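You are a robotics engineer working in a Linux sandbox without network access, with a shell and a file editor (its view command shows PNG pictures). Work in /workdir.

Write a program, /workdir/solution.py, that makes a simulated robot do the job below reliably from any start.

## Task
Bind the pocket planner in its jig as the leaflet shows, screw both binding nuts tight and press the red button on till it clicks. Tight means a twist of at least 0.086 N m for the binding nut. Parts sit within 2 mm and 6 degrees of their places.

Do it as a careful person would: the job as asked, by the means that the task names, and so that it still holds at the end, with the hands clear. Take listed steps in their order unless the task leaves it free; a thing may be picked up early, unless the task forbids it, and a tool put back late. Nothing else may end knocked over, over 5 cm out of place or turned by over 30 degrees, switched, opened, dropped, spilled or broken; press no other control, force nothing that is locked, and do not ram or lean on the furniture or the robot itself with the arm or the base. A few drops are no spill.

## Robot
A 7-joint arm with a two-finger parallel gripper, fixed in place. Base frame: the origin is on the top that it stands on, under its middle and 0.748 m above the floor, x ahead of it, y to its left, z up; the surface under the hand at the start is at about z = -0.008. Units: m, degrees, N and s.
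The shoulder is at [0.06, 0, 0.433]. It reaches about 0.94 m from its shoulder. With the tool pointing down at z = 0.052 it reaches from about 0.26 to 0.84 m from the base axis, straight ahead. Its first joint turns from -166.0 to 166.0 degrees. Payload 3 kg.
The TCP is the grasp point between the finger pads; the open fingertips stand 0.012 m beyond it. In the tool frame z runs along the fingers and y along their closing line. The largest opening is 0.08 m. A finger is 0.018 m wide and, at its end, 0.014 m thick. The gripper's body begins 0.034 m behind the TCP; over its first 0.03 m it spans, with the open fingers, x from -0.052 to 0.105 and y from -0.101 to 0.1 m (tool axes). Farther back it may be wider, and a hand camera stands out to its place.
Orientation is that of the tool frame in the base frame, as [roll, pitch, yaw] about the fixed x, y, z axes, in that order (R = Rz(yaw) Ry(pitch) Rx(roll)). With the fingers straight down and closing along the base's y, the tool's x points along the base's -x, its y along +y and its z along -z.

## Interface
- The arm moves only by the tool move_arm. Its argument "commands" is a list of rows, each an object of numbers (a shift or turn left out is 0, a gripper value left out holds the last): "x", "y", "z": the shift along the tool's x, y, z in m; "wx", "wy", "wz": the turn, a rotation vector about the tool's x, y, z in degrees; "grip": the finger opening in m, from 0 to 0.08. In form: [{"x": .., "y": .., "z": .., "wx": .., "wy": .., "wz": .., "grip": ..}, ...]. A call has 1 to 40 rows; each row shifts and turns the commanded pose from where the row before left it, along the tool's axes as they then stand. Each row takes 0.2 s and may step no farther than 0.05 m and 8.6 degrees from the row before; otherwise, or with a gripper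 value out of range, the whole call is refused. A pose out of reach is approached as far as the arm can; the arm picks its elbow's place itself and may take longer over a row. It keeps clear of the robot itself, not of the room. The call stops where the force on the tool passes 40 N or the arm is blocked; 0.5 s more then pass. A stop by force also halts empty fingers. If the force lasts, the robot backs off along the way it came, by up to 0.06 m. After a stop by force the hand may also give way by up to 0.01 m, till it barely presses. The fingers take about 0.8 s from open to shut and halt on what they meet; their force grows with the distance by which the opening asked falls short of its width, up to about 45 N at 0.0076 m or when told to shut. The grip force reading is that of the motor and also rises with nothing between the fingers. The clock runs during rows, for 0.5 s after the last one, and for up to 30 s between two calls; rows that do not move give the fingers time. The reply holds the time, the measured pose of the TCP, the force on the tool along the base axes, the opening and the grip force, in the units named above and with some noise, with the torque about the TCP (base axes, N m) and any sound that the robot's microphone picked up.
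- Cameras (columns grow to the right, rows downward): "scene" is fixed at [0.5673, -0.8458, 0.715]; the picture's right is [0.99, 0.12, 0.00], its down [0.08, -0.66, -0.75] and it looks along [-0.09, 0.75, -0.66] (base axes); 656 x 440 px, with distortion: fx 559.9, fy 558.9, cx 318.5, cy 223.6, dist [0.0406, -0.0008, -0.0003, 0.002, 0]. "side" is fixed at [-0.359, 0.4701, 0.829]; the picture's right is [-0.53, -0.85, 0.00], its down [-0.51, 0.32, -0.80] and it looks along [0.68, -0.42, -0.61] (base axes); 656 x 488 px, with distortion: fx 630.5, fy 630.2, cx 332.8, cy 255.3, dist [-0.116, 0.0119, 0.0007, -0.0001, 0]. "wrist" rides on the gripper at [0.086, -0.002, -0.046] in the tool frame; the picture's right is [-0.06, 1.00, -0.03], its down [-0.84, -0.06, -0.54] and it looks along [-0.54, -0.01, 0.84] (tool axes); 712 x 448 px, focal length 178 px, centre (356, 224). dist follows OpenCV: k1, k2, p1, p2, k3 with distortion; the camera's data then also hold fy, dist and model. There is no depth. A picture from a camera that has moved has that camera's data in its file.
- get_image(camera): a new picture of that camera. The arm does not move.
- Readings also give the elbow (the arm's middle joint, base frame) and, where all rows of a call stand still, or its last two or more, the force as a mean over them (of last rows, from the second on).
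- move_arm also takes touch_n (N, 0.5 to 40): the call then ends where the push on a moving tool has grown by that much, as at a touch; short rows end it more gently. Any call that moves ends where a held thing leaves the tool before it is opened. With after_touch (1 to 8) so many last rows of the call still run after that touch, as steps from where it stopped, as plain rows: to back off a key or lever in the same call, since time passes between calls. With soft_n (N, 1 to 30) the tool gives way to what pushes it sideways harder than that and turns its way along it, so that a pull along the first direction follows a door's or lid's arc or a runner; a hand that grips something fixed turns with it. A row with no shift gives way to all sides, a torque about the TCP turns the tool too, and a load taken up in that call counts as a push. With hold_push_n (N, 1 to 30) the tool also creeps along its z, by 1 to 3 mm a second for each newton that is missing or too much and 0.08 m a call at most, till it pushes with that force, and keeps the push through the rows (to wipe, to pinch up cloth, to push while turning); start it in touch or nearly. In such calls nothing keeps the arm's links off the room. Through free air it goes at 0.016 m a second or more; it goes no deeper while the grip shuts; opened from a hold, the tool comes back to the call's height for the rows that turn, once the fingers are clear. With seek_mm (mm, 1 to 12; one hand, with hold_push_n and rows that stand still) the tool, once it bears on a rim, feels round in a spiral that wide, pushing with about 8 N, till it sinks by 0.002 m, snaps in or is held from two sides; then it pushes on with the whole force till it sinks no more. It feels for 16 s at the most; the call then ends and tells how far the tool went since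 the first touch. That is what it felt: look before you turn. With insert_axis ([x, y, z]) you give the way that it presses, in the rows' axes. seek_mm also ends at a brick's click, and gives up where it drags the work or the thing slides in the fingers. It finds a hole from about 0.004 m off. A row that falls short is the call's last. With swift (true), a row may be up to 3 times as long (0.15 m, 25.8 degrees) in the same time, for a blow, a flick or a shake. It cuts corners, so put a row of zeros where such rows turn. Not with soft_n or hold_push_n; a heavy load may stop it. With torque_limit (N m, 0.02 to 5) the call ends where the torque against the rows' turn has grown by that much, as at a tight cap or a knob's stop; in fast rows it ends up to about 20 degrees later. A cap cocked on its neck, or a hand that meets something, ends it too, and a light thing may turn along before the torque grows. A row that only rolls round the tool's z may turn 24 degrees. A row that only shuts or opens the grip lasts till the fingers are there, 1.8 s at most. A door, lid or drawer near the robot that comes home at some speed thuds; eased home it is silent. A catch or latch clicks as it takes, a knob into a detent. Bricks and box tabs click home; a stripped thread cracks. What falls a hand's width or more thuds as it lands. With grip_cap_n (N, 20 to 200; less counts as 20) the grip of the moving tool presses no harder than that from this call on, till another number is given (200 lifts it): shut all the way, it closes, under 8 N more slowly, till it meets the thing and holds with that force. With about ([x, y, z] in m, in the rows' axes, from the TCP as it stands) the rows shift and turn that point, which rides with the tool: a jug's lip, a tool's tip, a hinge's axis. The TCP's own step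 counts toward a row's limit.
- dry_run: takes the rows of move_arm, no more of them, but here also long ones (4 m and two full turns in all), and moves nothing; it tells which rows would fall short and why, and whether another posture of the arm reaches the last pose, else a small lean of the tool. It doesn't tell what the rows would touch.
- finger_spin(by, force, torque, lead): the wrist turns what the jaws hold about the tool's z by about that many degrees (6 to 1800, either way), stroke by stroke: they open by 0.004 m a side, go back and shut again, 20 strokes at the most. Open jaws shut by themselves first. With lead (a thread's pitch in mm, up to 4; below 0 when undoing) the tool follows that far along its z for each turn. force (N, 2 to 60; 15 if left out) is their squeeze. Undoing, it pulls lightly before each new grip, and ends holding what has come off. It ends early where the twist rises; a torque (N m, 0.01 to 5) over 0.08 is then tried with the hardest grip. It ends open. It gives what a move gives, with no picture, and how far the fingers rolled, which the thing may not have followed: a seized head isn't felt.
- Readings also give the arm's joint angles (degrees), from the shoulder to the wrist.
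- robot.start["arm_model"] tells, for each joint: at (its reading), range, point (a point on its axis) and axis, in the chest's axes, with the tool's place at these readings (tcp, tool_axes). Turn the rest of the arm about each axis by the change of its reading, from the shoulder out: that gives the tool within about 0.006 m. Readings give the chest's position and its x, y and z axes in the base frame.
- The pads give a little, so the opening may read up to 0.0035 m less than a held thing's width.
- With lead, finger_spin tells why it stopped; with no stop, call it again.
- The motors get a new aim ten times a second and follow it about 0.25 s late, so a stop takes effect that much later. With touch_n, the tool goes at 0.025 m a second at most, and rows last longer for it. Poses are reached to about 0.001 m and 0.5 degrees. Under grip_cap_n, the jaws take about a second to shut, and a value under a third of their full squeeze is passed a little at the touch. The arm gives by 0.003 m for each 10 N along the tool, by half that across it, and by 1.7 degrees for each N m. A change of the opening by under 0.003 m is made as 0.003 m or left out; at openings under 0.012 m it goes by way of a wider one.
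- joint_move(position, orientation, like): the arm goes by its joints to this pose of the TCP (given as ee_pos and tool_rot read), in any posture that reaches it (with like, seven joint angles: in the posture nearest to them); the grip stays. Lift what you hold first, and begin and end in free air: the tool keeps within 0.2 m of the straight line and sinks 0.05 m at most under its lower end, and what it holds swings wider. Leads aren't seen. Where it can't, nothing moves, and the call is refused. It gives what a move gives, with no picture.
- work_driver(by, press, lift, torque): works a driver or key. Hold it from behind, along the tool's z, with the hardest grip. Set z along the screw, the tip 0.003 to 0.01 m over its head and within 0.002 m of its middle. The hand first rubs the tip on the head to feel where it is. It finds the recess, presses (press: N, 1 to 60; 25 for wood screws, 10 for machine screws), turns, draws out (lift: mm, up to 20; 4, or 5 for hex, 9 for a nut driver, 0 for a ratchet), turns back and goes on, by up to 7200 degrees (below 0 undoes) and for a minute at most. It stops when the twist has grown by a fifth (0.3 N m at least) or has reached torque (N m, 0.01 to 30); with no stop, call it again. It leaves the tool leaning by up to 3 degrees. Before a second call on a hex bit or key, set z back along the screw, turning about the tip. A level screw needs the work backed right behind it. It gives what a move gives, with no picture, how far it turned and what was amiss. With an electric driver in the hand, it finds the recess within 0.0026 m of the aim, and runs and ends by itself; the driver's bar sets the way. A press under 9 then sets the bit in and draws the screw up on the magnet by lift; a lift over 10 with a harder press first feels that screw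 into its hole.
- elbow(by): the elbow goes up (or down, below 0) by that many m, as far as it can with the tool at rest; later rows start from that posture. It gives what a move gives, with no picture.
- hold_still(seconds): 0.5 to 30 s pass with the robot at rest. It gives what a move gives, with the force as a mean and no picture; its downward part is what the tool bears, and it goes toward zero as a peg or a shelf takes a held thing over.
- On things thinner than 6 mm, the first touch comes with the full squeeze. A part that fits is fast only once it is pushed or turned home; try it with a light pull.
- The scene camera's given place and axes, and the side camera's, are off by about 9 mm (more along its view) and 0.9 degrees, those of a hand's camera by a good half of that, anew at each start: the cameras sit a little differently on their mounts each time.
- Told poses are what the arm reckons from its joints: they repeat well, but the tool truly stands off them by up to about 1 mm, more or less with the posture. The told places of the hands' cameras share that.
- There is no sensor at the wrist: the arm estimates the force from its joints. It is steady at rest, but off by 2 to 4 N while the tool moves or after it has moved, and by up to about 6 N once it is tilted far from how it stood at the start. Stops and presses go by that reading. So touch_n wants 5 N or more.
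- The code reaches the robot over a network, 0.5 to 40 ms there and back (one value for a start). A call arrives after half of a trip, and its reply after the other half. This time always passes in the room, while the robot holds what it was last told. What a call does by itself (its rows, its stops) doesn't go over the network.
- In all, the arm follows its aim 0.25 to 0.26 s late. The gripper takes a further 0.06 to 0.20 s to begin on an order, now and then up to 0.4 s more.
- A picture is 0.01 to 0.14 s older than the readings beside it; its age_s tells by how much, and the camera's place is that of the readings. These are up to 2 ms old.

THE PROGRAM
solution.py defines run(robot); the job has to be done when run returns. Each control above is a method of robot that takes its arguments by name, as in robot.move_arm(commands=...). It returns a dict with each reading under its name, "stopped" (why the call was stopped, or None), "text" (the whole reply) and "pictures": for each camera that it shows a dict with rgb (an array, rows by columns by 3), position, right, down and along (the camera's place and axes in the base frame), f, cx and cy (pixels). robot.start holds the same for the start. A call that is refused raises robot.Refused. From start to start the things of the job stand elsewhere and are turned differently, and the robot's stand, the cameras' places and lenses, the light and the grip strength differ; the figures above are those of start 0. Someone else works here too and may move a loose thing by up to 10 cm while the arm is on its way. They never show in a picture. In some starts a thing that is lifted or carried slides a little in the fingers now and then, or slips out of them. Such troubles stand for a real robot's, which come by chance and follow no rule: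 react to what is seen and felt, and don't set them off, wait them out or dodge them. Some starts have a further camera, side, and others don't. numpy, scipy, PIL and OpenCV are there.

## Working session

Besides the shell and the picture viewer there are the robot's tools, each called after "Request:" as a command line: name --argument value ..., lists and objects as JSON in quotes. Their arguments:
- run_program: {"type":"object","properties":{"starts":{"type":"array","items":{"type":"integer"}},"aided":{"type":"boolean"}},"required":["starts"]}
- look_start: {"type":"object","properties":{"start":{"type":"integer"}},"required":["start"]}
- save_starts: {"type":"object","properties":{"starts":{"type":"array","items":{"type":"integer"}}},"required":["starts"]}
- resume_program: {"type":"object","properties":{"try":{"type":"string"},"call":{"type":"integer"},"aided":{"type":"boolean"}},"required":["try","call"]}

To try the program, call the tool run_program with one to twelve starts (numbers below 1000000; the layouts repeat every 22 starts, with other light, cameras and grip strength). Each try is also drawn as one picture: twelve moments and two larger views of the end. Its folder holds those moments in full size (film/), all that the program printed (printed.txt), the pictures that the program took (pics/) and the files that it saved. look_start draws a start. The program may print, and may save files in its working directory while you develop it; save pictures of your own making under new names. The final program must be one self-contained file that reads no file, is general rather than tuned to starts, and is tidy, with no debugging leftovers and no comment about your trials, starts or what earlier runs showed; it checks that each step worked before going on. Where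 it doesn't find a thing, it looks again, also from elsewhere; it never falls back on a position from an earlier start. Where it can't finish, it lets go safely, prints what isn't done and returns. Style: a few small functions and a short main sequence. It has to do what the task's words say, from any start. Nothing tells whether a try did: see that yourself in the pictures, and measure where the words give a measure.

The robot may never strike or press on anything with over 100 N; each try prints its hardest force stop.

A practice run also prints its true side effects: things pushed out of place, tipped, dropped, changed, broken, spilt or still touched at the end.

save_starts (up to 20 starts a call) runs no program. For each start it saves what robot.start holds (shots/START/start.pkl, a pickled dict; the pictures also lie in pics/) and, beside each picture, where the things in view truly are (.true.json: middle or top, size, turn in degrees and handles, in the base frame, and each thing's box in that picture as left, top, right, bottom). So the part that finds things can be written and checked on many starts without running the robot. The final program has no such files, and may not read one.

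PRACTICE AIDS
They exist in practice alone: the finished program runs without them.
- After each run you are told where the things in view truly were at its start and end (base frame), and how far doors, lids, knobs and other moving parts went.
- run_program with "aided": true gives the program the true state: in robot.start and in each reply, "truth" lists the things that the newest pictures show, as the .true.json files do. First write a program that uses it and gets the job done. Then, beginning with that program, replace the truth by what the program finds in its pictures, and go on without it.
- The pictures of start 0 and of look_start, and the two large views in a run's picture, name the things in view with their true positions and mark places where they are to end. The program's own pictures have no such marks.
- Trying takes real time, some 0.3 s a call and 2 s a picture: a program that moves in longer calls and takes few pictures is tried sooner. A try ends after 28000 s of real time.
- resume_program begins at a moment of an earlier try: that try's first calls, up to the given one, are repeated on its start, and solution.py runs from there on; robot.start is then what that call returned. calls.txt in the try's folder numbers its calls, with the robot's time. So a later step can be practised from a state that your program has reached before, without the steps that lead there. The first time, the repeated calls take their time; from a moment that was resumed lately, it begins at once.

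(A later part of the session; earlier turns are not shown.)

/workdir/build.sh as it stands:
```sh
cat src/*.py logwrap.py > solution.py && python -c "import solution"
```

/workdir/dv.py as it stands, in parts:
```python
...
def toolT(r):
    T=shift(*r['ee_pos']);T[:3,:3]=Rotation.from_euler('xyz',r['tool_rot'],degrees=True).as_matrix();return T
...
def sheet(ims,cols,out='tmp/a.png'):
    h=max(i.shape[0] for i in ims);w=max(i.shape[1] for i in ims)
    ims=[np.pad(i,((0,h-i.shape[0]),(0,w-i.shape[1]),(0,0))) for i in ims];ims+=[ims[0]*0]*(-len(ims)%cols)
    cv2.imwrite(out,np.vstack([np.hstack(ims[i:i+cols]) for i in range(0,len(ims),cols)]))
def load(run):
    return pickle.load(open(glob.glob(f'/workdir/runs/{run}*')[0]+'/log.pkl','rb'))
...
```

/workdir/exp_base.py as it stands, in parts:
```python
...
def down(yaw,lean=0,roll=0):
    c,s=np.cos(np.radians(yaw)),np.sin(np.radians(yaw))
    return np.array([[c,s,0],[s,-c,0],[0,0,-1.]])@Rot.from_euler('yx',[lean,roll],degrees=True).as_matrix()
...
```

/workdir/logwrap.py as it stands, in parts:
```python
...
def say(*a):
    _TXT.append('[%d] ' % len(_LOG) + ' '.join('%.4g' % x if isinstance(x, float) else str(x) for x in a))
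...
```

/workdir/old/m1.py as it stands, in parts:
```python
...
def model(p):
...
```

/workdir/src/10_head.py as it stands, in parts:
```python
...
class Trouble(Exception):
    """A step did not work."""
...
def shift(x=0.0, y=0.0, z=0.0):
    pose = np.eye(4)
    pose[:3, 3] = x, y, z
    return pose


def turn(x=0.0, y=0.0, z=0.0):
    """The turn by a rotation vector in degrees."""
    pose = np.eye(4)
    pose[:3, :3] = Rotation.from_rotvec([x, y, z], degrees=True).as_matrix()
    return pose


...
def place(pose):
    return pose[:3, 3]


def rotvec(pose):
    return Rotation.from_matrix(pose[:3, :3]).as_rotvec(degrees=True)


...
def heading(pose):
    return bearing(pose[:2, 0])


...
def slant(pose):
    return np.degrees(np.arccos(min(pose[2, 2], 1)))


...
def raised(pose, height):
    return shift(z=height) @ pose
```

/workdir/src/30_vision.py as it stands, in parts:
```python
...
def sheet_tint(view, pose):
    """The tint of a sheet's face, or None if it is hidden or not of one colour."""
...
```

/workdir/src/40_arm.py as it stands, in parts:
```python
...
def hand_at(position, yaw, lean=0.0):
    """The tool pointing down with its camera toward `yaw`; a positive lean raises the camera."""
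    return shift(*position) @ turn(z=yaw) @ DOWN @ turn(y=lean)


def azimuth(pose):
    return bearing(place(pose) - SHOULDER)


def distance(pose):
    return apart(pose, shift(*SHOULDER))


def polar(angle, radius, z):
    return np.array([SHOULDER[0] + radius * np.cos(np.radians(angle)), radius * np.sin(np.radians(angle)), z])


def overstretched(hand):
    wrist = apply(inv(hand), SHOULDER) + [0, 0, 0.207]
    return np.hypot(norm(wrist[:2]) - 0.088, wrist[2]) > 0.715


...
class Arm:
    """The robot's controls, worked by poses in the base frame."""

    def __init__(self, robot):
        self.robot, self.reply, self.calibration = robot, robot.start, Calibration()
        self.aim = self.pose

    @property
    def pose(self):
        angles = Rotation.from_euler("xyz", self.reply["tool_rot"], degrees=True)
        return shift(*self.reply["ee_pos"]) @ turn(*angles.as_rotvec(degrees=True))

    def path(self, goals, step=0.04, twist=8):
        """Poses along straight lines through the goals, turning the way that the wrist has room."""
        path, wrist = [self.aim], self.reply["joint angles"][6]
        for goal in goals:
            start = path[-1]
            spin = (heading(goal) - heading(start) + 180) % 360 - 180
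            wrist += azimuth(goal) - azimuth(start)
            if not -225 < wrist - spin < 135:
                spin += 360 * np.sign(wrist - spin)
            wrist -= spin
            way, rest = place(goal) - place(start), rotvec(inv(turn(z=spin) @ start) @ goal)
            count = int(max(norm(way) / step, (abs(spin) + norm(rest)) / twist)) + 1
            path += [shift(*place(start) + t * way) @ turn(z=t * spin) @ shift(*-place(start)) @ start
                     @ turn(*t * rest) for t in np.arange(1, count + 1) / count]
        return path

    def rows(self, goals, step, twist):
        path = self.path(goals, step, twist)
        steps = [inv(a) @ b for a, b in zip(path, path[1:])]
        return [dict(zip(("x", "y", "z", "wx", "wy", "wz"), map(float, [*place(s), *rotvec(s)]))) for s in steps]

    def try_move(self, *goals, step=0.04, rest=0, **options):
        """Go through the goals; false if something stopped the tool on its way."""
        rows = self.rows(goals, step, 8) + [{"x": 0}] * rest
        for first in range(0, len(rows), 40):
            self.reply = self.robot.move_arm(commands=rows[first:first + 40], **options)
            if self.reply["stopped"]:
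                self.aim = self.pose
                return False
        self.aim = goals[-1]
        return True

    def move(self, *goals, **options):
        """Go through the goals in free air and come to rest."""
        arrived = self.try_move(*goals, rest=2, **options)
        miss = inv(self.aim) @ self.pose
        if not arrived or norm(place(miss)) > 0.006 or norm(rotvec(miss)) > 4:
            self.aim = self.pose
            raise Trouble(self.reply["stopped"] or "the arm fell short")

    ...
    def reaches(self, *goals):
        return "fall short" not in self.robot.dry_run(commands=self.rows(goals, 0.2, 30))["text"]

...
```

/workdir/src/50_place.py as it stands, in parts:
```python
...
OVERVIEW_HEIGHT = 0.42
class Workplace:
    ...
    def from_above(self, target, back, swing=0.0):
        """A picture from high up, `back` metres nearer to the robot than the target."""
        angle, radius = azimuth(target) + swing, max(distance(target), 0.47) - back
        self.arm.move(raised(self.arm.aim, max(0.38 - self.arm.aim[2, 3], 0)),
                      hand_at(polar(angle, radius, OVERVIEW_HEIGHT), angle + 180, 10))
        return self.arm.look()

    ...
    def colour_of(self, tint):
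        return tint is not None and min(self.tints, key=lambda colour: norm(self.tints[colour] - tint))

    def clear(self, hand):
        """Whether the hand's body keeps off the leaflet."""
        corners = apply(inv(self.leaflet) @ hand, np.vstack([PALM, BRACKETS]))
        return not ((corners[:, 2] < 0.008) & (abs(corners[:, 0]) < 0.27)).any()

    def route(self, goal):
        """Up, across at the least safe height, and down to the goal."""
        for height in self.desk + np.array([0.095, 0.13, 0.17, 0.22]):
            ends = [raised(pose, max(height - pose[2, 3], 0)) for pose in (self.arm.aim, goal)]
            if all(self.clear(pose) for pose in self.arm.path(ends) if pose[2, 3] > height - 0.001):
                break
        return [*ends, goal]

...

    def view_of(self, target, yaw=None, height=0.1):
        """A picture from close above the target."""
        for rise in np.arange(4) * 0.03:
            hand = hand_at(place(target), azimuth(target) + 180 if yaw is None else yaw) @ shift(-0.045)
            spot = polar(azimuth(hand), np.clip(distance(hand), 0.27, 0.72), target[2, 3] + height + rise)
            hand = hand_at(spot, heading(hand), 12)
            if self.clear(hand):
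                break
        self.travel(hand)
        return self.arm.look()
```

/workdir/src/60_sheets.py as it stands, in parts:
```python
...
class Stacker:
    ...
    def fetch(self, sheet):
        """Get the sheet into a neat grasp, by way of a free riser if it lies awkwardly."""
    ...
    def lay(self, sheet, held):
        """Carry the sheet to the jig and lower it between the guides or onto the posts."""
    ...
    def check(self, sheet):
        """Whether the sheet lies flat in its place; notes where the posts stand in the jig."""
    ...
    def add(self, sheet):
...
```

```bash
cd /workdir && cat src/60_sheets.py src/90_main.py logwrap.py dv.py
```

```text
# ---------------------------------------------------------------- stacking the sheets

Grasp = namedtuple("Grasp", "side offset lean roll skew")
MARGIN = 0.008


def grasps(offsets, leans, rolls, skews):
    """Ways to pinch a sheet across its width, the plainest first."""
    ranges = [sorted({sign * value for value in values for sign in (1, -1)})
              for values in (offsets, leans, rolls, skews)]
    return sorted((Grasp(*values) for values in product((-90, 90), *ranges)),
                  key=lambda g: (g.side > 0) + abs(g.offset) / 11 + abs(g.lean) / 7 + abs(g.roll) / 2 + abs(g.skew) / 5)


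NEAT_GRASPS = grasps((0, 12, 23), (0, 10, 20), (0, 4, 8, 12), (0,))
ROUGH_GRASPS = grasps((0, 12, 23, 34), (0, 10, 20, 28, 35), (0, 4, 8, 12, 16), (0, 14, 26))
DITHER = np.array([(0, 0), (0, 0), (1, 0), (-0.5, 0.9), (-0.5, -0.9), (0, 0), (-1, 0), (0.5, 0.9), (0.5, -0.9),
                   (1.5, 0.9), (-1.5, 0.9), (0, -1.7), (0, 1.7), (1.5, -0.9), (-1.5, -0.9)]) * 0.0007


class Stacker:
    """Fetches the sheets and lays them in the jig."""

    def __init__(self, work):
        self.work, self.arm = work, work.arm
        self.seat, self.spare = np.eye(4), []

    def stack_pose(self, height):
        return self.work.jig @ self.seat @ shift(z=height * self.work.mm)

    def recognise(self, view, sheet, expected):
        """The pose of the loose sheet of this kind that a close view shows nearest to where it is expected."""
        guesses = both_ways([expected, *search(view, PAGE, place(expected), 0.12, 5)])
        tilts = [turn(x, y) for x, y in ((0, 0), (14, 0), (-14, 0), (0, 14), (0, -14))]
        fits = [fit([view], sheet.model, guess @ tilt, tilt=15, reach=8) for guess in guesses for tilt in tilts]
        say('    recognise', sorted({(int(apart(f.pose, expected) * 200) * 5, int(f.body * 20) * 5, int(f.detail * 10) * 10) for f in fits if f.body > .7}))
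        fits = [found for found in fits if found.body > 0.7 and found.detail > 0.45
                and apart(found.pose, self.work.jig) > 0.004
                and self.work.colour_of(sheet_tint(view, found.pose)) == sheet.colour]
        return max(fits, key=lambda found: quality(found) - 5 * apart(found.pose, expected)).pose if fits else None

    def find(self, sheet):
        """Look for a sheet where its kind was last seen, and over the whole desk if it isn't there."""
        work = self.work
        for swing in 0, 10, -10, None:
            places = [pose for colour, pose in work.loose if colour == sheet.colour]
            for expected in sorted(places, key=lambda pose: abs(distance(pose) - 0.48)):
                pose = self.recognise(work.view_of(expected), sheet, expected)
                if pose is not None:
                    work.loose = [entry for entry in work.loose if apart(entry[1], pose) > 0.02]
                    return pose
            if swing is not None:
                seen = see_sheets(work.overview(swing), place(work.jig) - [0, 0, 0.012], 0.5)
                work.loose = [(work.colour_of(tint), found.pose) for found, tint in seen
                              if apart(found.pose, work.jig) > 0.015]
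        raise Trouble(f"the {sheet.name} is not to be seen")

    def opening(self, grasp):
        skew = np.radians(abs(grasp.skew))
        return min(56 * self.work.mm / np.cos(skew) + 0.018 * np.tan(skew) + MARGIN, 0.08)

    def hand_for(self, sheet, pose, grasp, neighbours):
        """The tool's pose for a grasp, or None if there is no room for it."""
        work, mm, top = self.work, self.work.mm, sheet.model[0].top
        hand = (pose @ shift(0, grasp.offset * mm, top * mm) @ turn(z=grasp.side + grasp.skew) @ DOWN
                @ turn(y=grasp.lean) @ turn(x=grasp.roll) @ shift(z=-FINGERTIP))
        hand = raised(hand, -28 * mm * abs(hand[:3, 1] @ pose[:3, 2]))
        floor = apply(pose, prism_corners(sheet.model[0]) * mm)[:, 2].min() - 0.007 * self.on_riser(pose)
        tips = apply(hand, fingers(self.opening(grasp)).reshape(-1, 3))
        sink = min(0.0035, tips[:, 2].min() - floor)
        hand, tips = raised(hand, -sink), tips - [0, 0, sink]
        boxes = [(work.jig, JIG[0])] + [(other, PAGE[0]) for other in neighbours]
        bumps = any(((abs(local[:, :2]) < box.outline.max(0) + 1).all(1) & (local[:, 2] < box.top)).any()
                    for other, box in boxes for local in [apply(inv(other), tips) / mm])
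        highest = apply(inv(hand) @ pose, np.vstack([prism_corners(prism) for prism in sheet.model]) * mm)[:, 2].min()
        roomy = apply(hand, BRACKETS)[:, 2].min() > work.desk + 0.024 and highest > -0.0345 and work.clear(hand)
        return hand if sink > 0.0012 and roomy and not bumps and not overstretched(hand) else None

    def on_riser(self, pose):
        return slant(pose) < 2 and abs(pose[2, 3] - self.work.desk - 16 * self.work.mm) < 0.003

    def plan(self, sheet, pose, choices, goals):
        """The first grasp with which the arm can take the sheet to one of the goals."""
        for neighbours in [other for _, other in self.work.loose], []:
            for grasp in choices:
                hand = self.hand_for(sheet, pose, grasp, neighbours)
                if hand is None:
                    continue
                ends = [(goal, goal @ inv(pose) @ hand) for goal in goals]
                way = [*self.work.route(hand), raised(hand, 0.07)]
                for goal, end in ends if self.arm.reaches(*way) else ():
                    if self.work.clear(end) and self.arm.reaches(*way, raised(end, 0.07), end):
                        say('  plan', grasp, 'r', distance(pose), 'tilt', np.degrees(pose[2, :2]), 'z', (pose[2, 3] - self.work.desk) / self.work.mm)
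                        return grasp, hand, goal
        return None

    def pick(self, sheet, pose, grasp, hand):
        """Pinch the sheet after a last look at it; gives its pose in the tool's frame."""
        arm = self.arm
        arm.grip(self.opening(grasp))
        self.work.travel(raised(hand, 0.04))
        found = fit([arm.look()], sheet.model, pose, rise=0.002, tilt=1)
        say('    hover', err(found.pose, pose), found.body, found.detail)
        if found.body < 0.6:
            raise Trouble(f"the {sheet.name} has moved")
        hand = found.pose @ inv(pose) @ hand
        arm.move(raised(hand, 0.012))
        if not arm.feel(hand):
            arm.move(raised(arm.aim, 0.0004))
        if abs(arm.grip(0) - 58 * self.work.mm) > 0.012:
            raise Trouble(f"the fingers missed the {sheet.name}")
        return inv(arm.pose) @ found.pose

    def see_held(self, view, sheet, held):
        """Measure anew how the sheet sits in the fingers, and blot it out of the view."""
        hand = self.arm.pose
        found = fit([view], sheet.model, hand @ held, tilt=5)
        if found.body < 0.8:
            guesses = [hand @ held @ shift(y=slide) @ turn(z=skew) @ turn(x=dip)
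                       for slide, skew, dip in product((0, 0.008, -0.008), (0, 12, -12, 24, -24), (0, 12, -12))]
            found = max((fit([view], sheet.model, guess, tilt=15, reach=12) for guess in guesses), key=quality)
        say('    held', err(inv(hand) @ found.pose, held), found.body, found.detail)
        if found.body < 0.6:
            raise Trouble(f"the {sheet.name} is not seen in the fingers")
        for prism in slab(28, 59, 0, sheet.model[0].top), *sheet.model:
            view.paint(view.hidden, apply(found.pose, prism_corners(prism) * self.work.mm), 5)
        return inv(hand) @ found.pose

    def put_down(self, held, pose):
        self.work.travel(raised(pose, 0.012) @ inv(held))
        self.arm.feel(pose @ inv(held))
        self.release()

    def release(self):
        self.arm.grip(self.arm.reply["opening"] + MARGIN)
        self.arm.move(raised(self.arm.aim, 0.04))

    def fetch(self, sheet):
        """Get the sheet into a neat grasp, by way of a free riser if it lies awkwardly."""
        for _ in range(3):
            pose = self.find(sheet)
            neat = self.plan(sheet, pose, NEAT_GRASPS, [self.stack_pose(self.work.stack)])
            plan = neat or self.plan(sheet, pose, ROUGH_GRASPS, both_ways(self.spare))
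            if not plan:
                break
            held = self.pick(sheet, pose, *plan[:2])
            if neat:
                if self.on_riser(pose):
                    self.spare = sorted(self.spare + [levelled(pose)], key=lambda p: abs(distance(p) - 0.5))[:3]
                return held
            self.arm.move(raised(self.arm.aim, 0.03))
            self.put_down(self.see_held(self.arm.look(), sheet, held), plan[2])
            self.work.loose.append((sheet.colour, plan[2]))
        raise Trouble(f"the {sheet.name} is out of reach")

    def line_up(self, sheet, held, height, dither):
        """Hold the sheet level and exactly over its place; gives how it sits in the fingers."""
        for _ in range(4):
            self.arm.settle(shift(*dither) @ self.stack_pose(height) @ inv(held))
            held = self.look_down(sheet, held)
            miss = inv(shift(*dither) @ self.stack_pose(height)) @ self.arm.pose @ held
            say('    lined', err(miss, np.eye(4)))
            if norm(place(miss)[:2]) < 0.0005 and norm(rotvec(miss)) < 1:
                break
        return held

    def look_down(self, sheet, held):
        """Measure the held sheet and the jig, going higher if the jig isn't where it was."""
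        for rise in 0.05, 0.12, None:
            view = self.arm.look()
            held = self.see_held(view, sheet, held)
            if self.work.see_jig(view):
                return held
            if rise:
                self.work.travel(hand_at(place(self.arm.aim) + [0, 0, rise], heading(self.arm.aim), 150 * rise))
        raise Trouble("the jig is not to be seen")

    def lower(self, held, entry):
        """Lower the sheet to the stack, easing it past the posts' shoulders; false if it is blocked."""
        arm = self.arm
        tips = apply(arm.pose, fingers(arm.reply["opening"])[:, ::4].reshape(-1, 3))[:, 2].min()
        bottom = min((arm.pose @ held)[2, 3], tips if self.work.stack else tips + 0.007)
        goal = raised(arm.aim, self.stack_pose(self.work.stack)[2, 3] + 0.0006 - bottom)
        for _ in range(5):
            arm.feel(goal)
            left = arm.pose[2, 3] - goal[2, 3]
            say('    lower left', left * 1e3, 'depth', (self.stack_pose(entry)[2, 3] - (arm.pose @ held)[2, 3]) * 1e3)
            if left < 0.002:
                return True
            if (arm.pose @ held)[2, 3] > self.stack_pose(entry - 4)[2, 3]:
                return False
            arm.stir(raised(goal, left + 0.002))
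        return False

    def lay(self, sheet, held):
        """Carry the sheet to the jig and lower it between the guides or onto the posts."""
        entry = POST_TOP if self.work.stack else GUIDE_TOP
        self.work.travel(self.stack_pose(60) @ inv(held))
        held = self.look_down(sheet, held)
        self.work.travel(self.stack_pose(60) @ inv(held))
        for dither in DITHER:
            held = self.line_up(sheet, held, entry + 4, dither)
            above = self.arm.aim
            if self.lower(held, entry):
                held = self.see_held(self.arm.look(), sheet, held)
                miss = inv(self.stack_pose(self.work.stack)) @ self.arm.pose @ held
                say('    down', err(miss, np.eye(4)))
                if slant(miss) < 3:
                    return self.release()
            self.arm.move(raised(self.arm.aim, above[2, 3] - self.arm.aim[2, 3]), step=0.005)
        raise Trouble(f"the {sheet.name} does not go into its place")

    def check(self, sheet):
        """Whether the sheet lies flat in its place; notes where the posts stand in the jig."""
        work = self.work
        view = work.view_of(work.jig, heading(self.arm.aim))
        work.see_jig(view)
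        found = fit([view], sheet.model, self.stack_pose(work.stack), tilt=5, reach=4)
        miss = inv(self.stack_pose(work.stack)) @ found.pose
        standing = fit([view], posts(work.stack + sheet.model[0].top), self.stack_pose(0), rise=0, reach=2)
        say('    check', err(miss, np.eye(4)), found.body, found.detail, work.colour_of(sheet_tint(view, found.pose)), 'posts', err(standing.pose, work.jig)[[0, 1, 5]], standing.body, standing.detail)
        if standing.detail > 0.45 and apart(standing.pose, work.jig) < 0.0013:
            self.seat = inv(work.jig) @ standing.pose
        return found.body > 0.6 and norm(place(miss)) < 0.003 and slant(miss) < 2.5

    def add(self, sheet):
        for _ in range(4):
            try:
                say('==', sheet.name)
                self.lay(sheet, self.fetch(sheet))
                if self.check(sheet):
                    self.work.stack += sheet.model[0].top
                    return
            except Trouble as trouble:
                say('TROUBLE', trouble)
                if self.arm.reply["gripper_force"] > 10 and self.arm.reply["opening"] > .04:
                    break
        raise Trouble(f"the {sheet.name} is not in the jig")


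def run(robot):
    work = Workplace(Arm(robot))
    order = work.survey()
    stacker = Stacker(work)
    sheets = [Sheet("back cover", "cover", BACK)]
    for colour in order:
        sheets += [Sheet("page block", "page", PAGE), Sheet(f"{colour} divider", colour, DIVIDER)]
    for sheet in sheets + [Sheet("front cover", "cover", FRONT)]:
        stacker.add(sheet)
    say('STATE', repr([a.tolist() for a in (work.jig, work.leaflet, stacker.seat, work.arm.calibration.mount)] + [float(work.mm), work.stack]))


# ---- development logging (not part of the final program)
import pickle as _pk, traceback as _tb
np.set_printoptions(suppress=True, linewidth=200, precision=2)
_LOG, _TXT = [], []
def say(*a):
    _TXT.append('[%d] ' % len(_LOG) + ' '.join('%.4g' % x if isinstance(x, float) else str(x) for x in a))
class _Spy:
    def __init__(s, r):
        s.r, s.start, s.Refused = r, r.start, r.Refused
        _LOG.append(('start', {}, r.start))
    def __getattr__(s, n):
        def f(**k):
            o = getattr(s.r, n)(**k); _LOG.append((n, k, o))
            if o.get('stopped'): say('   STOP', n, o['stopped'][:150], o.get('ft_force'))
            if 'sound' in o['text'].lower(): say('   SOUND', [l for l in o['text'].splitlines() if 'sound' in l.lower()])
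            return o
        return f
def truth_now(name, near=(0, 0, 0)):
    for n, k, o in reversed(_LOG):
        c = [t for t in o.get('truth') or [] if t['name'] == name]
        if c: return min(c, key=lambda t: norm(np.array(t['centre']) - near))
_run = run
def run(robot):
    _LOG.clear(); _TXT.clear()
    try: _run(_Spy(robot))
    except Exception: say(_tb.format_exc()); print(_tb.format_exc()[-300:])
    open('log.txt', 'w').write('\n'.join(_TXT) + '\n'); _pk.dump(_LOG, open('log.pkl', 'wb'))
def err(a, b):
    d = inv(b) @ a; return np.r_[place(d) * 1e3, rotvec(d)]
"""offline helpers: loads src/*.py into this namespace"""
import glob,pickle,time,sys,json,os
for _f in sorted(glob.glob('/workdir/src/[0-8]*.py')): exec(compile(open(_f).read(),_f,'exec'))
say=print
np.set_printoptions(suppress=True,linewidth=200,precision=3)
def toolT(r):
    T=shift(*r['ee_pos']);T[:3,:3]=Rotation.from_euler('xyz',r['tool_rot'],degrees=True).as_matrix();return T
def hblocks(T,w):
    B=[[(x,s*(w/2+y),z) for x in(-.0095,.0095) for y,z in((0,.012),(.014,.012),(0,-.04),(.028,-.04))] for s in(1,-1)]
    B.append(list(product((-.03,.02),(-.1,.1),(-.033,-.04))))
    return [apply(T,b) for b in B]
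def mkview(l,cal): return View(l[1]['pictures']['wrist'],cal,hblocks(toolT(l[0]),l[0]['opening']))
def overlay(v,items,k=2,box=None):
    im=cv2.resize(v.rgb[...,::-1],None,fx=k,fy=k,interpolation=cv2.INTER_CUBIC);U=[]
    for model,pose in items:
        P,Dn,db,nu=model_edges(v,model,pose)
        if not len(P): continue
        _,off,_=find_edges(v,P,Dn,1.5)
        for u,o,d in zip(v.pixels(P),off,db):
            U.append(u);cv2.circle(im,tuple(np.round(((u+.5)*k-.5)*16).astype(int)),12,(0,255,0) if abs(o)<.9+d else (255,0,255),-1,cv2.LINE_AA,4)
    if box:
        c=(np.min(U,0)+np.max(U,0))/2*k if U else np.array(im.shape[1::-1])/2
        im=cv2.getRectSubPix(im,box,tuple(np.round(c)+.5))
    return im
def sheet(ims,cols,out='tmp/a.png'):
    h=max(i.shape[0] for i in ims);w=max(i.shape[1] for i in ims)
    ims=[np.pad(i,((0,h-i.shape[0]),(0,w-i.shape[1]),(0,0))) for i in ims];ims+=[ims[0]*0]*(-len(ims)%cols)
    cv2.imwrite(out,np.vstack([np.hstack(ims[i:i+cols]) for i in range(0,len(ims),cols)]))
def load(run):
    return pickle.load(open(glob.glob(f'/workdir/runs/{run}*')[0]+'/log.pkl','rb'))
def lastpose(L,i):
    while 'ee_pos' not in L[i][2] or L[i][0]=='dry_run': i-=1
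    return L[i][2]
def lview(L,i,cal):
    while L[i][0]!='get_image': i-=1
    v=mkview((lastpose(L,i),L[i][2]),cal);v.tool=toolT(lastpose(L,i));return v
def err(a,b):
    d=inv(b)@a; return np.r_[place(d)*1e3,rotvec(d)].round(2)
```

```bash
cd /workdir; sed -n 55,140p runs/010_start16/log.txt | cut -c1-200
```

```text
[92]       settle [-0.13 -0.39]
[93]       settle [-0.03  0.31]
[94]     held [-0.03 -0.05 -0.19  0.   -0.11 -0.02] 0.8 0.6923
[94]     jig [ 0.27 -0.27  0.   -0.32] 0.9213 0.9655
[94]     lined [-0.36  0.57 -0.62  0.26  0.26  0.45]
[95]       settle [-0.27  0.09]
[96]     held [-0.01  0.06 -0.06  0.1   0.05  0.09] 0.7217 0.6731
[96]     jig [-0.04 -0.1   0.   -0.01] 0.916 0.9667
[96]     lined [-0.28  0.31 -0.18  0.26  0.31  0.05]
[97]     lower left 0.04731 depth 31.38
[98]     held [ 0.14  0.07 -0.17 -0.15  0.11 -0.05] 0.6897 0.5192
[98]     down [0.25 0.96 3.66 0.21 0.32 0.  ]
[102]     jig [0.28 0.35 0.   0.12] 0.9818 0.8043
[102]     check [0.28 0.49 2.19 0.55 0.51 0.23] 0.9754 0.7292 pink posts [ 0.26  0.48 -0.46] 0.5652 0.6825
[102] == page block
[104]     recognise [(0, 100, 0), (0, 100, 100), (80, 70, 10), (80, 70, 20), (80, 80, 0), (85, 95, 10), (85, 95, 80)]
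[106]   plan Grasp(side=-90, offset=0, lean=0, roll=0, skew=0) r 0.4044 tilt [-0.12 -0.36] z 17.63
[109]     hover [ 0.14 -0.56 -0.22  0.33 -0.27 -0.04] 0.8542 0.8167
[114]     held [-0.29  0.46 -0.32 -0.13 -0.21  0.06] 0.8487 0.8113
[114]     jig [-0.03  0.41  0.   -0.13] 1 0.8462
[116]       settle [0.02 0.39]
[117]       settle [-0.28  0.29]
[118]       settle [-0.18 -0.51]
[119]       settle [ 0.12 -0.11]
[120]     held [-0.18  0.04 -0.46  0.1   0.02  0.07] 0.8667 0.7736
[120]     jig [-0.25 -0.1   0.    0.05] 0.9891 0.7931
[120]     lined [ 0.09  0.02 -0.77  0.14  0.37  0.24]
[121]    STOP move_arm stopped in row 6: the force on the tool changed by as much as was asked; the commanded pose now lies on the row's line, as far along as the tool got [-0.5, -2.4, 1.9]
[121]     lower left 31.83 depth 0.8657
[123]       settle [ 0.78 -0.19]
[124]       settle [ 0.28 -0.29]
[125]       settle [-0.22  0.61]
[126]       settle [-0.02  0.01]
[127]     held [-0.11 -0.05  0.41 -0.16  0.14  0.04] 0.8235 0.8491
[127]     jig [-0.18 -0.1   0.    0.16] 1 0.9655
[127]     lined [ 0.1   0.12  0.44  0.08 -0.09 -0.37]
[128]    STOP move_arm stopped in row 13: the force on the tool changed by as much as was asked; the commanded pose now lies on the row's line, as far along as the tool got [-0.6, -1.4, 1.6]
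[128]     lower left 24.18 depth 8.858
[130]     lower left -0.6243 depth 33.66
[131]     held [ 0.21 -0.97  0.36  0.1  -0.08 -0.07] 0.7627 0.5849
[131]     down [-0.04 -1.03  0.3   0.08 -0.07  0.06]
[135]     jig [ 0.41 -0.22  0.   -0.09] 0.9955 0.8444
[135]     check [-0.15 -0.11  0.88 -0.21 -0.65  0.24] 0.9918 0.75 page posts [ 0.22  0.47 -0.1 ] 0.65 0.5085
[135] == purple divider
[137]     recognise [(0, 95, 0), (0, 95, 10), (0, 100, 100), (85, 95, 0), (85, 95, 100), (100, 75, 10), (100, 95, 0), (100, 95, 100)]
[139]   plan Grasp(side=-90, offset=0, lean=0, roll=0, skew=0) r 0.6034 tilt [-0.58  0.05] z 16.65
[142]     hover [-0.56  0.43  0.21 -0.09 -0.67 -0.08] 0.9754 1
[147]     held [ 0.04  0.07 -0.05 -0.14 -0.41  0.21] 0.8174 0.64
[147]     jig [-0.26  0.52  0.    0.07] 1 0.9048
[149]       settle [ 0.34 -0.18]
[150]       settle [-0.26 -0.58]
[151]       settle [ 0.04 -0.18]
[152]     held [ 0.08 -0.11 -0.5   0.05 -0.07  0.05] 0.823 0.72
[152]     jig [ 0.03 -0.4   0.   -0.04] 0.989 0.9286
[152]     lined [ 0.06  0.11 -0.79  0.06 -0.07  0.19]
[153]     lower left -0.1857 depth 27.69
[154]     held [ 0.23 -0.    0.37 -0.03  0.11 -0.2 ] 0.6404 0.54
[154]     down [0.33 0.4  2.28 0.03 0.04 0.09]
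[158]     jig [ 0.4  -0.18  0.    0.  ] 0.9864 0.9412
[158]     check [ 0.34  0.19  0.89 -0.27 -0.21  0.07] 0.9426 0.6875 purple posts [ 0.54  0.42 -0.1 ] 0.6316 0.5932
[158] == page block
[160]     recognise [(0, 95, 0), (0, 95, 100), (90, 75, 10), (90, 80, 0), (90, 95, 10), (90, 95, 90), (95, 75, 0), (120, 70, 20), (120, 75, 10), (125, 75, 0), (125, 75, 10), (130, 80, 0), (130, 80, 10
[173]   plan Grasp(side=90, offset=12, lean=0, roll=0, skew=0) r 0.275 tilt [-0.65 -0.43] z 17.72
[176]     hover [-0.08  0.21 -0.99  0.99 -0.16 -0.11] 1 0.9138
[181]     held [ 0.59 -0.13 -0.61  0.33 -0.23  0.1 ] 0.9328 0.875
[181]     jig [-0.31 -0.33  0.   -0.11] 0.9295 0.8846
[183]       settle [-0.05 -1.9 ]
[184]       settle [-0.25 -0.7 ]
[185]       settle [-0.65 -0.2 ]
[186]       settle [-0.25  0.1 ]
[187]     held [ 0.17 -0.15  0.07 -0.    0.01  0.04] 0.9244 0.8958
[187]     jig [0.02 0.03 0.   0.09] 0.8951 0.8696
[187]     lined [ 0.15  0.1  -2.19  0.7  -0.73  0.28]
[188]       settle [-0.56 -1.56]
[189]       settle [-0.46 -0.76]
[190]       settle [-0.16 -0.46]
[191]       settle [-0.06 -0.16]
[192]     held [ 0.14 -0.14 -0.11  0.01  0.   -0.03] 0.9412 0.8958
[192]     jig [0.03 0.04 0.   0.  ] 0.9074 0.8462
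[192]     lined [ 0.25 -0.17 -2.39  0.7  -0.73  0.25]
[193]       settle [-0.31 -2.02]
[194]       settle [-0.41 -0.72]
[195]       settle [ 0.09 -0.42]
[196]       settle [-0.51  0.28]
[197]       settle [-0.41  0.18]
[198]     held [-0.18 -0.07  0.19  0.   -0.   -0.01] 0.9244 0.9167
```

```bash
cd /workdir && cut -c1-200 runs/010_start15/log.txt | head -50; python3 -c "
from dv import *
L=load('010_start15')
for i in range(55,len(L)):
    n,k,o=L[i]
    if n in('move_arm',): print(i,n,len(k['commands']),np.array(o['ee_pos']),np.array(o['tool_rot']),np.array(o['joint angles']),o['stopped'])
print(L[63][2]['text'])
"
```

```text
[1] work 11
[5]     jig [-0.63 -2.76 -5.11  0.08] 0.9773 0.8913
[9]    STOP move_arm stopped in row 3: the force on the tool changed by as much as was asked; the commanded pose now lies on the row's line, as far along as the tool got [0.8, 1.1, 0.7]
[21] cal 1.043 [535.02 -38.15  29.  ] [1.71 0.55 0.76] [ 0.27 -0.35  0.04] [0.98 1.   0.99 1.   0.98 0.9  0.11 0.17 0.14 0.14 0.32 0.16]
[27] leaflet 404 (np.float64(-47.44999001720606), np.float64(30.315796850142043), array([ 0.05, -0.12,  0.03]))
[27] read 0.3322 [0 1 2 3 4]
[27] stock 14 [('cover', 95, 37, 0.21), ('cover', 93, 72, 0.31), ('page', 99, 100, 0.16), ('page', 98, 100, 0.16), ('page', 98, 100, 0.16), ('page', 99, 100, 0.15), ('page', 96, 100, 0.22), ('pink', 9
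[27] == back cover
[29]     recognise [(0, 70, 20), (0, 75, 0), (0, 75, 10), (0, 80, 10), (0, 80, 40), (0, 90, 10), (0, 90, 20), (0, 90, 40), (0, 95, 30), (0, 95, 40), (0, 95, 60), (0, 95, 70), (90, 80, 30), (95, 75, 10
[31]   plan Grasp(side=-90, offset=0, lean=0, roll=0, skew=0) r 0.291 tilt [0.06 0.07] z 17.1
[34]     hover [ 0.19 -0.86 -0.25 -0.07  0.22  0.07] 0.8208 0.5349
[39]     held [ 0.8   0.19 -0.35 -0.22 -0.04 -0.11] 0.8496 0.8986
[39]     jig [ 0.07  0.02  0.   -0.05] 1 0.8141
[41]       settle [0.22 0.79]
[42]       settle [0.22 0.29]
[43]       settle [-0.08 -0.41]
[44]       settle [0.32 0.39]
[45]       settle [0.42 0.29]
[46]     held [ 0.01 -0.45 -0.28 -0.   -0.06  0.02] 0.8584 0.8788
[46]     jig [-0.21 -0.34  0.    0.08] 0.9422 0.7727
[46]     lined [ 0.37  0.36 -0.02 -0.13 -0.14 -0.46]
[47]       settle [0.31 1.17]
[48]       settle [0.11 0.27]
[49]     held [ 0.02  0.28  0.    0.11 -0.07 -0.06] 0.8053 0.791
[49]     jig [ 0.2  -0.12  0.    0.01] 0.9368 0.7872
[49]     lined [-0.25  0.62  0.08 -0.12 -0.2  -0.53]
[50]       settle [0.21 0.99]
[51]       settle [-0.49  0.29]
[52]       settle [ 0.21 -0.01]
[53]     held [ 0.2   0.07  0.1  -0.    0.07  0.06] 0.823 0.7792
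[53]     jig [-0.02  0.17  0.    0.03] 0.9711 0.7442
[53]     lined [ 0.43  0.    0.78 -0.12 -0.13 -0.5 ]
[54]    STOP move_arm stopped in row 7: the force on the tool changed by as much as was asked; the commanded pose now lies on the row's line, as far along as the tool got [0.8, 0.3, 1.0]
[54]     lower left 4.945 depth 0.3484
[56]       settle [-0.28 -0.04]
[57]     held [-0.27  0.21  0.34  0.39 -0.2  -0.04] 0.8496 0.9091
[57]     jig [ 0.09  0.14  0.   -0.03] 0.9364 0.7755
[57]     lined [-0.6  -0.09  0.53  0.67  0.07 -0.01]
[58]       settle [-0.29  0.12]
[59]     held [ 0.12 -0.12 -0.28  0.07  0.08  0.02] 0.8673 0.8939
[59]     jig [ 0.04 -0.14  0.   -0.02] 0.9653 0.7308
[59]     lined [-0.29 -0.02  0.14  0.34  0.45  0.03]
[60]     lower left 0.2296 depth 4.795
[61]     held [ 0.15 -0.28  0.35  0.02  0.02  0.01] 0.8158 0.7973
[61]     down [-0.05 -0.12  0.76  0.26  0.47  0.04]
[64] TROUBLE the arm fell short
[64] == back cover
[67]     recognise [(0, 70, 20), (0, 80, 20), (0, 85, 10), (0, 85, 20), (0, 90, 10), (0, 90, 20), (0, 95, 10), (0, 95, 20), (0, 100, 10), (0, 100, 20), (90, 70, 10), (90, 75, 10), (90, 90, 0), (90, 95
[68] TROUBLE the arm fell short
[68] == back cover
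55 move_arm 4 [ 0.533 -0.039  0.05 ] [ 179.4    0.3 -132. ] [   9.    55.8  -21.9   99.4 -143.7  -32.4   96.4] None
57 move_arm 4 [ 0.534 -0.039  0.05 ] [ 179.1   -0.1 -132. ] [   7.5   55.8  -19.5   98.1 -148.1  -32.5  100.4] None
59 move_arm 9 [ 0.534 -0.039  0.041] [ 179.1   -0.2 -132. ] [   8.8   57.5  -21.6   97.8 -144.   -32.7   97.2] None
61 move_arm 1 [ 0.534 -0.039  0.041] [ 179.1   -0.1 -132. ] [   8.8   57.5  -21.6   97.8 -144.   -32.7   97.2] None
62 move_arm 4 [ 0.534 -0.039  0.081] [ 179.2   -0.1 -132. ] [   2.6   50.7  -11.7   99.  -162.4  -32.9  112.1] None
63 move_arm 6 [ 0.532 -0.039  0.094] [ 179.8   -0.1 -132. ] [   3.6   48.5  -12.7  100.9 -162.4  -32.8  112.2] None
64 move_arm 40 [0.353 0.051 0.122] [-180.   -11.2  169.1] [  11.    32.4   -7.   132.6 -164.9  -26.8 -178.5] None
65 move_arm 6 [0.339 0.057 0.123] [ 179.9  -12.1 -168.1] [  21.8   32.4  -13.6  134.  -164.9  -27.4 -196.7] None
67 move_arm 15 [0.339 0.057 0.173] [ 179.9  -11.6 -168.1] [  28.7   24.7  -21.   136.8 -164.8  -32.5 -197. ] None
68 move_arm 6 [0.339 0.058 0.124] [-180.   -12.1 -168.6] [  24.6   32.6  -17.   134.3 -161.4  -27.8 -199.7] None
70 move_arm 15 [0.339 0.058 0.172] [ 180.   -11.6 -168.5] [  28.8   24.8  -20.8  136.7 -164.8  -32.5 -196.3] None
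71 move_arm 6 [0.339 0.057 0.124] [-180.   -12.  -168.4] [  24.3   32.6  -16.7  134.3 -161.5  -27.6 -199.8] None
73 move_arm 15 [0.339 0.057 0.171] [-180.   -12.  -168.5] [  28.6   25.2  -20.8  136.5 -164.8  -32.8 -196.5] None
clock: 110.9
ee_pos: [0.5324, -0.039, 0.0944]
tool_rot: [179.8, -0.1, -132.0]
ft_force: [-0.3, 1.1, -0.9]
wrist_torque: [-0.09, 0.18, -0.11]
opening: 0.0655
gripper_force: 0.0
joint angles: [3.6, 48.5, -12.7, 100.9, -162.4, -32.8, 112.2]
elbow: [0.3499, 0.0001, 0.5822]
out of reach, approached as far as the arm can: row 2 (row 2: joint 5, 6 at its end (1 is at the shoulder); short by 0.03 m and 6.0 degrees)
joints allow a turn about the tool's z of: [10.0, -320.0]
chest position: [-0.0001, 0.0001, 0.4331]
chest axes: [[1.0, 0.0, 0.0], [0.0, 1.0, 0.0], [0.0, 0.0, 1.0]]
```

View /workdir/start0/pics/000_scene.png

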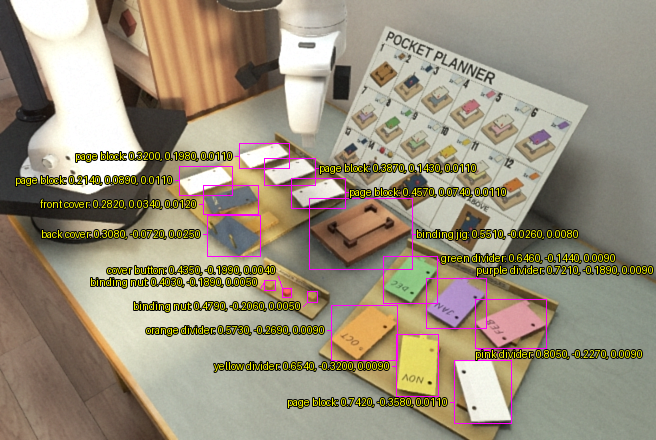

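```bash
cd /workdir && cat > jt.py <<'E'
from dv import *
L=load(sys.argv[1]);a=int(sys.argv[2]);b=int(sys.argv[3])
np.set_printoptions(precision=3)
for i in range(a,min(b,len(L))):
    n,k,o=L[i]
    if n not in('get_image','dry_run','start'):
        T=toolT(o)
        extra=[l for l in o['text'].splitlines() if 'reach' in l or 'short' in l]
        print(i,n[:6],len(k.get('commands',[])),'t%.0f'%o['clock'],'r%.3f az%.0f z%.3f hd%.0f'%(distance(T),azimuth(T),T[2,3],heading(T)),np.round(o['joint angles']).astype(int),'op%.1f'%(o['opening']*1e3),(o['stopped'] or '')[:50],*[e[40:140] for e in extra])
E
python3 jt.py 010_start15 24 44; python3 jt.py 010_start16 157 186;  sed -n 141,200p runs/010_start16/log.txt | cut -c1-200 | grep -v settle; python3 -c "
from dv import *
L=load('010_start15')
m=L[0][2]['arm_model']
print(m.keys() if hasattr(m,'keys') else m)
print(m)
"
```

```text
25 move_a 6 t54 r0.276 az-4 z0.420 hd175 [-19 -45  14 157   9  77  -9] op79.8 
27 move_a 12 t63 r0.338 az-7 z0.124 hd172 [-23  16  13 157 -12  20   9] op79.8 
31 move_a 1 t65 r0.338 az-7 z0.124 hd172 [-23  16  13 157 -12  20   9] op66.8 
32 move_a 34 t72 r0.292 az-7 z0.069 hd36 [ -10   34   -7  142 -138   -6  -95] op66.8 
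34 move_a 3 t74 r0.292 az-7 z0.041 hd36 [ -16   38   -2  140 -139   -1  -95] op66.8 
35 move_a 12 t76 r0.292 az-7 z0.029 hd36 [ -18   40    0  139 -140    0  -94] op66.8 
36 move_a 1 t78 r0.292 az-7 z0.029 hd36 [ -18   40    0  139 -140    0  -94] op57.5 
37 move_a 27 t84 r0.475 az-5 z0.103 hd-132 [   3   47  -12  102 -163  -33  113] op57.5 
39 move_a 5 t86 r0.475 az-5 z0.102 hd-132 [   3   47  -12  102 -163  -33  113] op57.5 
40 move_a 5 t87 r0.476 az-5 z0.050 hd-132 [   5   55  -15   98 -155  -31  107] op57.5 
41 move_a 4 t88 r0.476 az-5 z0.050 hd-132 [   6   55  -17   98 -152  -31  104] op57.5 
42 move_a 4 t90 r0.476 az-5 z0.050 hd-132 [   8   56  -20   99 -148  -32  100] op57.5 
43 move_a 4 t91 r0.476 az-5 z0.050 hd-132 [  10   56  -22   99 -144  -32   97] op57.5 
158 move_a 10 t258 r0.318 az76 z0.111 hd-104 [ 42  20  24 158 -34  18  24] op63.3 
173 move_a 1 t260 r0.318 az76 z0.111 hd-104 [ 42  20  24 158 -34  18  24] op63.3 
174 move_a 32 t267 r0.285 az77 z0.060 hd100 [  64   34   -2  146 -122   -1  -96] op63.3 
176 move_a 3 t268 r0.285 az77 z0.031 hd100 [  55   40    6  143 -129    4  -91] op63.3 
177 move_a 12 t271 r0.285 az77 z0.020 hd100 [  53   42    8  142 -130    6  -90] op63.3 
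178 move_a 1 t272 r0.285 az77 z0.020 hd100 [  53   42    8  142 -131    6  -90] op55.2 
179 move_a 12 t275 r0.484 az53 z0.089 hd98 [  61   50  -12   98 -164  -33  -59] op55.2 
181 move_a 5 t277 r0.484 az53 z0.089 hd98 [  61   50  -12   98 -164  -33  -59] op55.2 
182 move_a 4 t278 r0.484 az53 z0.075 hd98 [  62   52  -13   98 -160  -32  -62] op55.2 
183 move_a 4 t279 r0.485 az53 z0.075 hd98 [  62   52  -14   98 -160  -32  -62] op55.2 
184 move_a 4 t281 r0.485 az53 z0.075 hd98 [  62   52  -14   98 -160  -32  -62] op55.2 
185 move_a 4 t282 r0.486 az53 z0.075 hd98 [  62   52  -14   97 -160  -32  -62] op55.2 
[198]     jig [-0.06 -0.07  0.    0.01] 0.9136 0.8929
[198]     lined [-0.3   0.39 -1.9   0.7  -0.73  0.23]
[204]     held [ 0.21 -0.04 -0.09 -0.   -0.03  0.08] 0.916 0.9375
[204]     jig [ 0.04 -0.02  0.    0.03] 0.8951 0.9259
[204]     lined [-0.04  0.26 -2.39  0.7  -0.76  0.28]
[205]     lower left -3.054 depth 28.29
[206]     held [-0.06  0.27  0.32 -0.15 -0.27 -0.04] 0.7542 0.7083
[206]     down [ 0.44  0.85  0.04  0.55 -1.03  0.24]
[210]     jig [-0.2  -0.02  0.    0.03] 0.9818 0.8611
[210]     check [-0.29  1.01  0.55  0.81 -0.01  0.89] 1 0.8125 page posts [ 0.43  0.33 -0.37] 0.5938 0.7561
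[210] == green divider
[211] TROUBLE the arm fell short
[211] == green divider
[212] TROUBLE the arm fell short
[212] == green divider
[213] TROUBLE the arm fell short
[213] == green divider
[214] TROUBLE the arm fell short
[214] Traceback (most recent call last):
  File "solution.py", line 950, in run
    try: _run(_Spy(robot))
         ~~~~^^^^^^^^^^^^^
  File "solution.py", line 922, in run
    stacker.add(sheet)
    ~~~~~~~~~~~^^^^^^^
  File "solution.py", line 911, in add
    raise Trouble(f"the {sheet.name} is not in the jig")
<run_path>.Trouble: the green divider is not in the jig

dict_keys(['at', 'range', 'point', 'axis', 'slides', 'tcp', 'tool_axes'])
{'at': [22.29, -11.22, -37.04, 149.59, -10.57, 39.86, -6.11], 'range': [[-164.0, 164.0], [-99.0, 99.0], [-164.0, 164.0], [6.0, 174.0], [-164.0, 164.0], [-33.0, 179.0], [-209.0, 119.0]], 'point': [[0.06, 0.0, 0.0], [0.06, 0.0, 0.0], [0.0031, -0.0233, 0.31], [0.0817, -0.0448, 0.3228], [0.3869, -0.0926, 0.0801], [0.3869, -0.0926, 0.0801], [0.4744, -0.1019, -0.0268]], 'axis': [[0.0, 0.0, 1.0], [-0.3793, 0.9253, 0.0], [-0.18, -0.0738, 0.9809], [0.2439, 0.9627, 0.1172], [0.6376, -0.0682, -0.7674], [0.1057, 0.9944, -0.0005], [0.0002, -0.0005, -1.0]], 'slides': [False, False, False, False, False, False, False], 'tcp': [0.4744, -0.102, -0.1268], 'tool_axes': [[-1.0, -0.0008, -0.0002], [-0.0008, 1.0, -0.0005], [0.0002, -0.0005, -1.0]]}
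```

```bash
cd /workdir && python3 - <<'E'
import re
p='src/50_place.py';s=open(p).read()
old=s[s.index('    def route(self, goal):'):s.index('    def view_of(')]
new='''    def route(self, start, goal):
        """Up, across at the least safe height, and down. The hand turns well away from the robot."""
        for height in self.desk + np.array([0.095, 0.13, 0.17, 0.22]):
            way = [raised(pose, max(height - pose[2, 3], 0)) for pose in (start, goal)]
            if norm(rotvec(inv(start) @ goal)) > 35:
                way[1:1] = [within(pose, 0.39, 0.7) for pose in way]
            if all(self.clear(pose) for pose in self.arm.path(way) if pose[2, 3] > height - 0.001):
                break
        return [*way, goal]

    def travel(self, goal):
        if self.arm.tangled and not self.arm.reaches(*self.route(self.arm.aim, goal), raised(goal, 0.12)):
            self.arm.move(self.route(self.arm.aim, goal)[0])
            self.arm.untangle()
        self.arm.move(*self.route(self.arm.aim, goal))

'''
s=s.replace(old,new)
s=s.replace('''            spot = polar(azimuth(hand), np.clip(distance(hand), 0.27, 0.72), target[2, 3] + height + rise)
            hand = hand_at(spot, heading(hand), 12)
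''','''            hand = raised(within(hand, 0.27, 0.72), height + rise) @ turn(y=12)
''')
s=s.replace('''        self.arm.move(raised(self.arm.aim, max(0.38 - self.arm.aim[2, 3], 0)),
                      hand_at(polar(angle, radius, OVERVIEW_HEIGHT), angle + 180, 10))
''','''        if self.arm.tangled:
            self.arm.untangle()
        self.arm.move(raised(within(self.arm.aim, 0.27, 0.7), max(0.38 - self.arm.aim[2, 3], 0)),
                      hand_at(polar(angle, radius, OVERVIEW_HEIGHT), angle + 180, 10))
''')
open(p,'w').write(s)
p='src/40_arm.py';s=open(p).read()
s=s.replace('''def overstretched(hand):''','''def within(pose, near, far):
    """The pose moved toward or away from the robot until its distance is in this range."""
    spot = polar(azimuth(pose), np.clip(distance(pose), near, far), pose[2, 3])
    return shift(*spot - place(pose)) @ pose


def overstretched(hand):''')
s=s.replace('''    def path(self, goals''','''    @property
    def tangled(self):
        """Whether the forearm has rolled over, as it may close to the robot."""
        return abs(self.reply["joint angles"][4]) > 80

    def untangle(self):
        angle = azimuth(self.pose)
        say('untangle', self.reply["joint angles"])
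        self.reply = self.robot.joint_move(position=polar(angle, 0.33, 0.3).tolist(), like=[angle, 0, 0, 155, 0, 45, 0],
                                           orientation=[180, 0, (angle + 360) % 360 - 180])
        self.aim = self.pose

    def path(self, goals''')
s=s.replace('''            count = int(max(norm(way) / step, (abs(spin) + norm(rest)) / twist)) + 1
''','''            count = int(max(norm(way) / step, (abs(spin) + norm(rest)) / twist) + 0.999)
''')
s=s.replace('''        rows = self.rows(goals, step, 8) + [{"x": 0}] * rest
''','''        rows = self.rows(goals, step, 8) + [{"x": 0}] * rest
''')
open(p,'w').write(s)
p='src/60_sheets.py';s=open(p).read()
old=s[s.index('                way = [*self.work.route(hand)'):s.index("                        say('  plan'")]
new='''                way = self.work.route(self.arm.aim, hand)
                for goal, end in ends if self.arm.reaches(*way) else ():
                    if self.work.clear(end) and self.arm.reaches(*way, *self.work.route(hand, end)):
'''
s=s.replace(old,new)
old=s[s.index('    def add(self, sheet):'):]
new='''    def add(self, sheet):
        for _ in range(4):
            try:
                say('==', sheet.name)
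                self.lay(sheet, self.fetch(sheet))
            except Trouble as trouble:
                say('TROUBLE', trouble)
                if self.arm.reply["gripper_force"] > 10 and self.arm.reply["opening"] > .04:
                    break
            if self.check(sheet):
                self.work.stack += sheet.model[0].top
                return
        raise Trouble(f"the {sheet.name} is not in the jig")


'''
s=s.replace(old,new)
s=s.replace('''        return found.body > 0.6 and norm(place(miss)) < 0.003 and slant(miss) < 2.5
''','''        return (found.body > 0.6 and norm(place(miss)) < 0.004 and slant(miss) < 2.5
                and work.colour_of(sheet_tint(view, found.pose)) == sheet.colour)
''')
open(p,'w').write(s)
E
sh build.sh
cat > sm.sh <<'E'
#!/bin/sh
# short summary of a run's logs
for d in runs/$1*; do echo "--- $d: sheets $(grep -c '\] ==' $d/log.txt), calls $(tail -1 $d/calls.txt | cut -c1-30)"; grep -E 'TROUBLE|untangle|Trouble:|Error|left the tool|SOUND|STATE|DONE|Refused' $d/log.txt | cut -c1-${2:-130} | head -${3:-8}; done
E
chmod +x sm.sh
```

```text
(no output)
```

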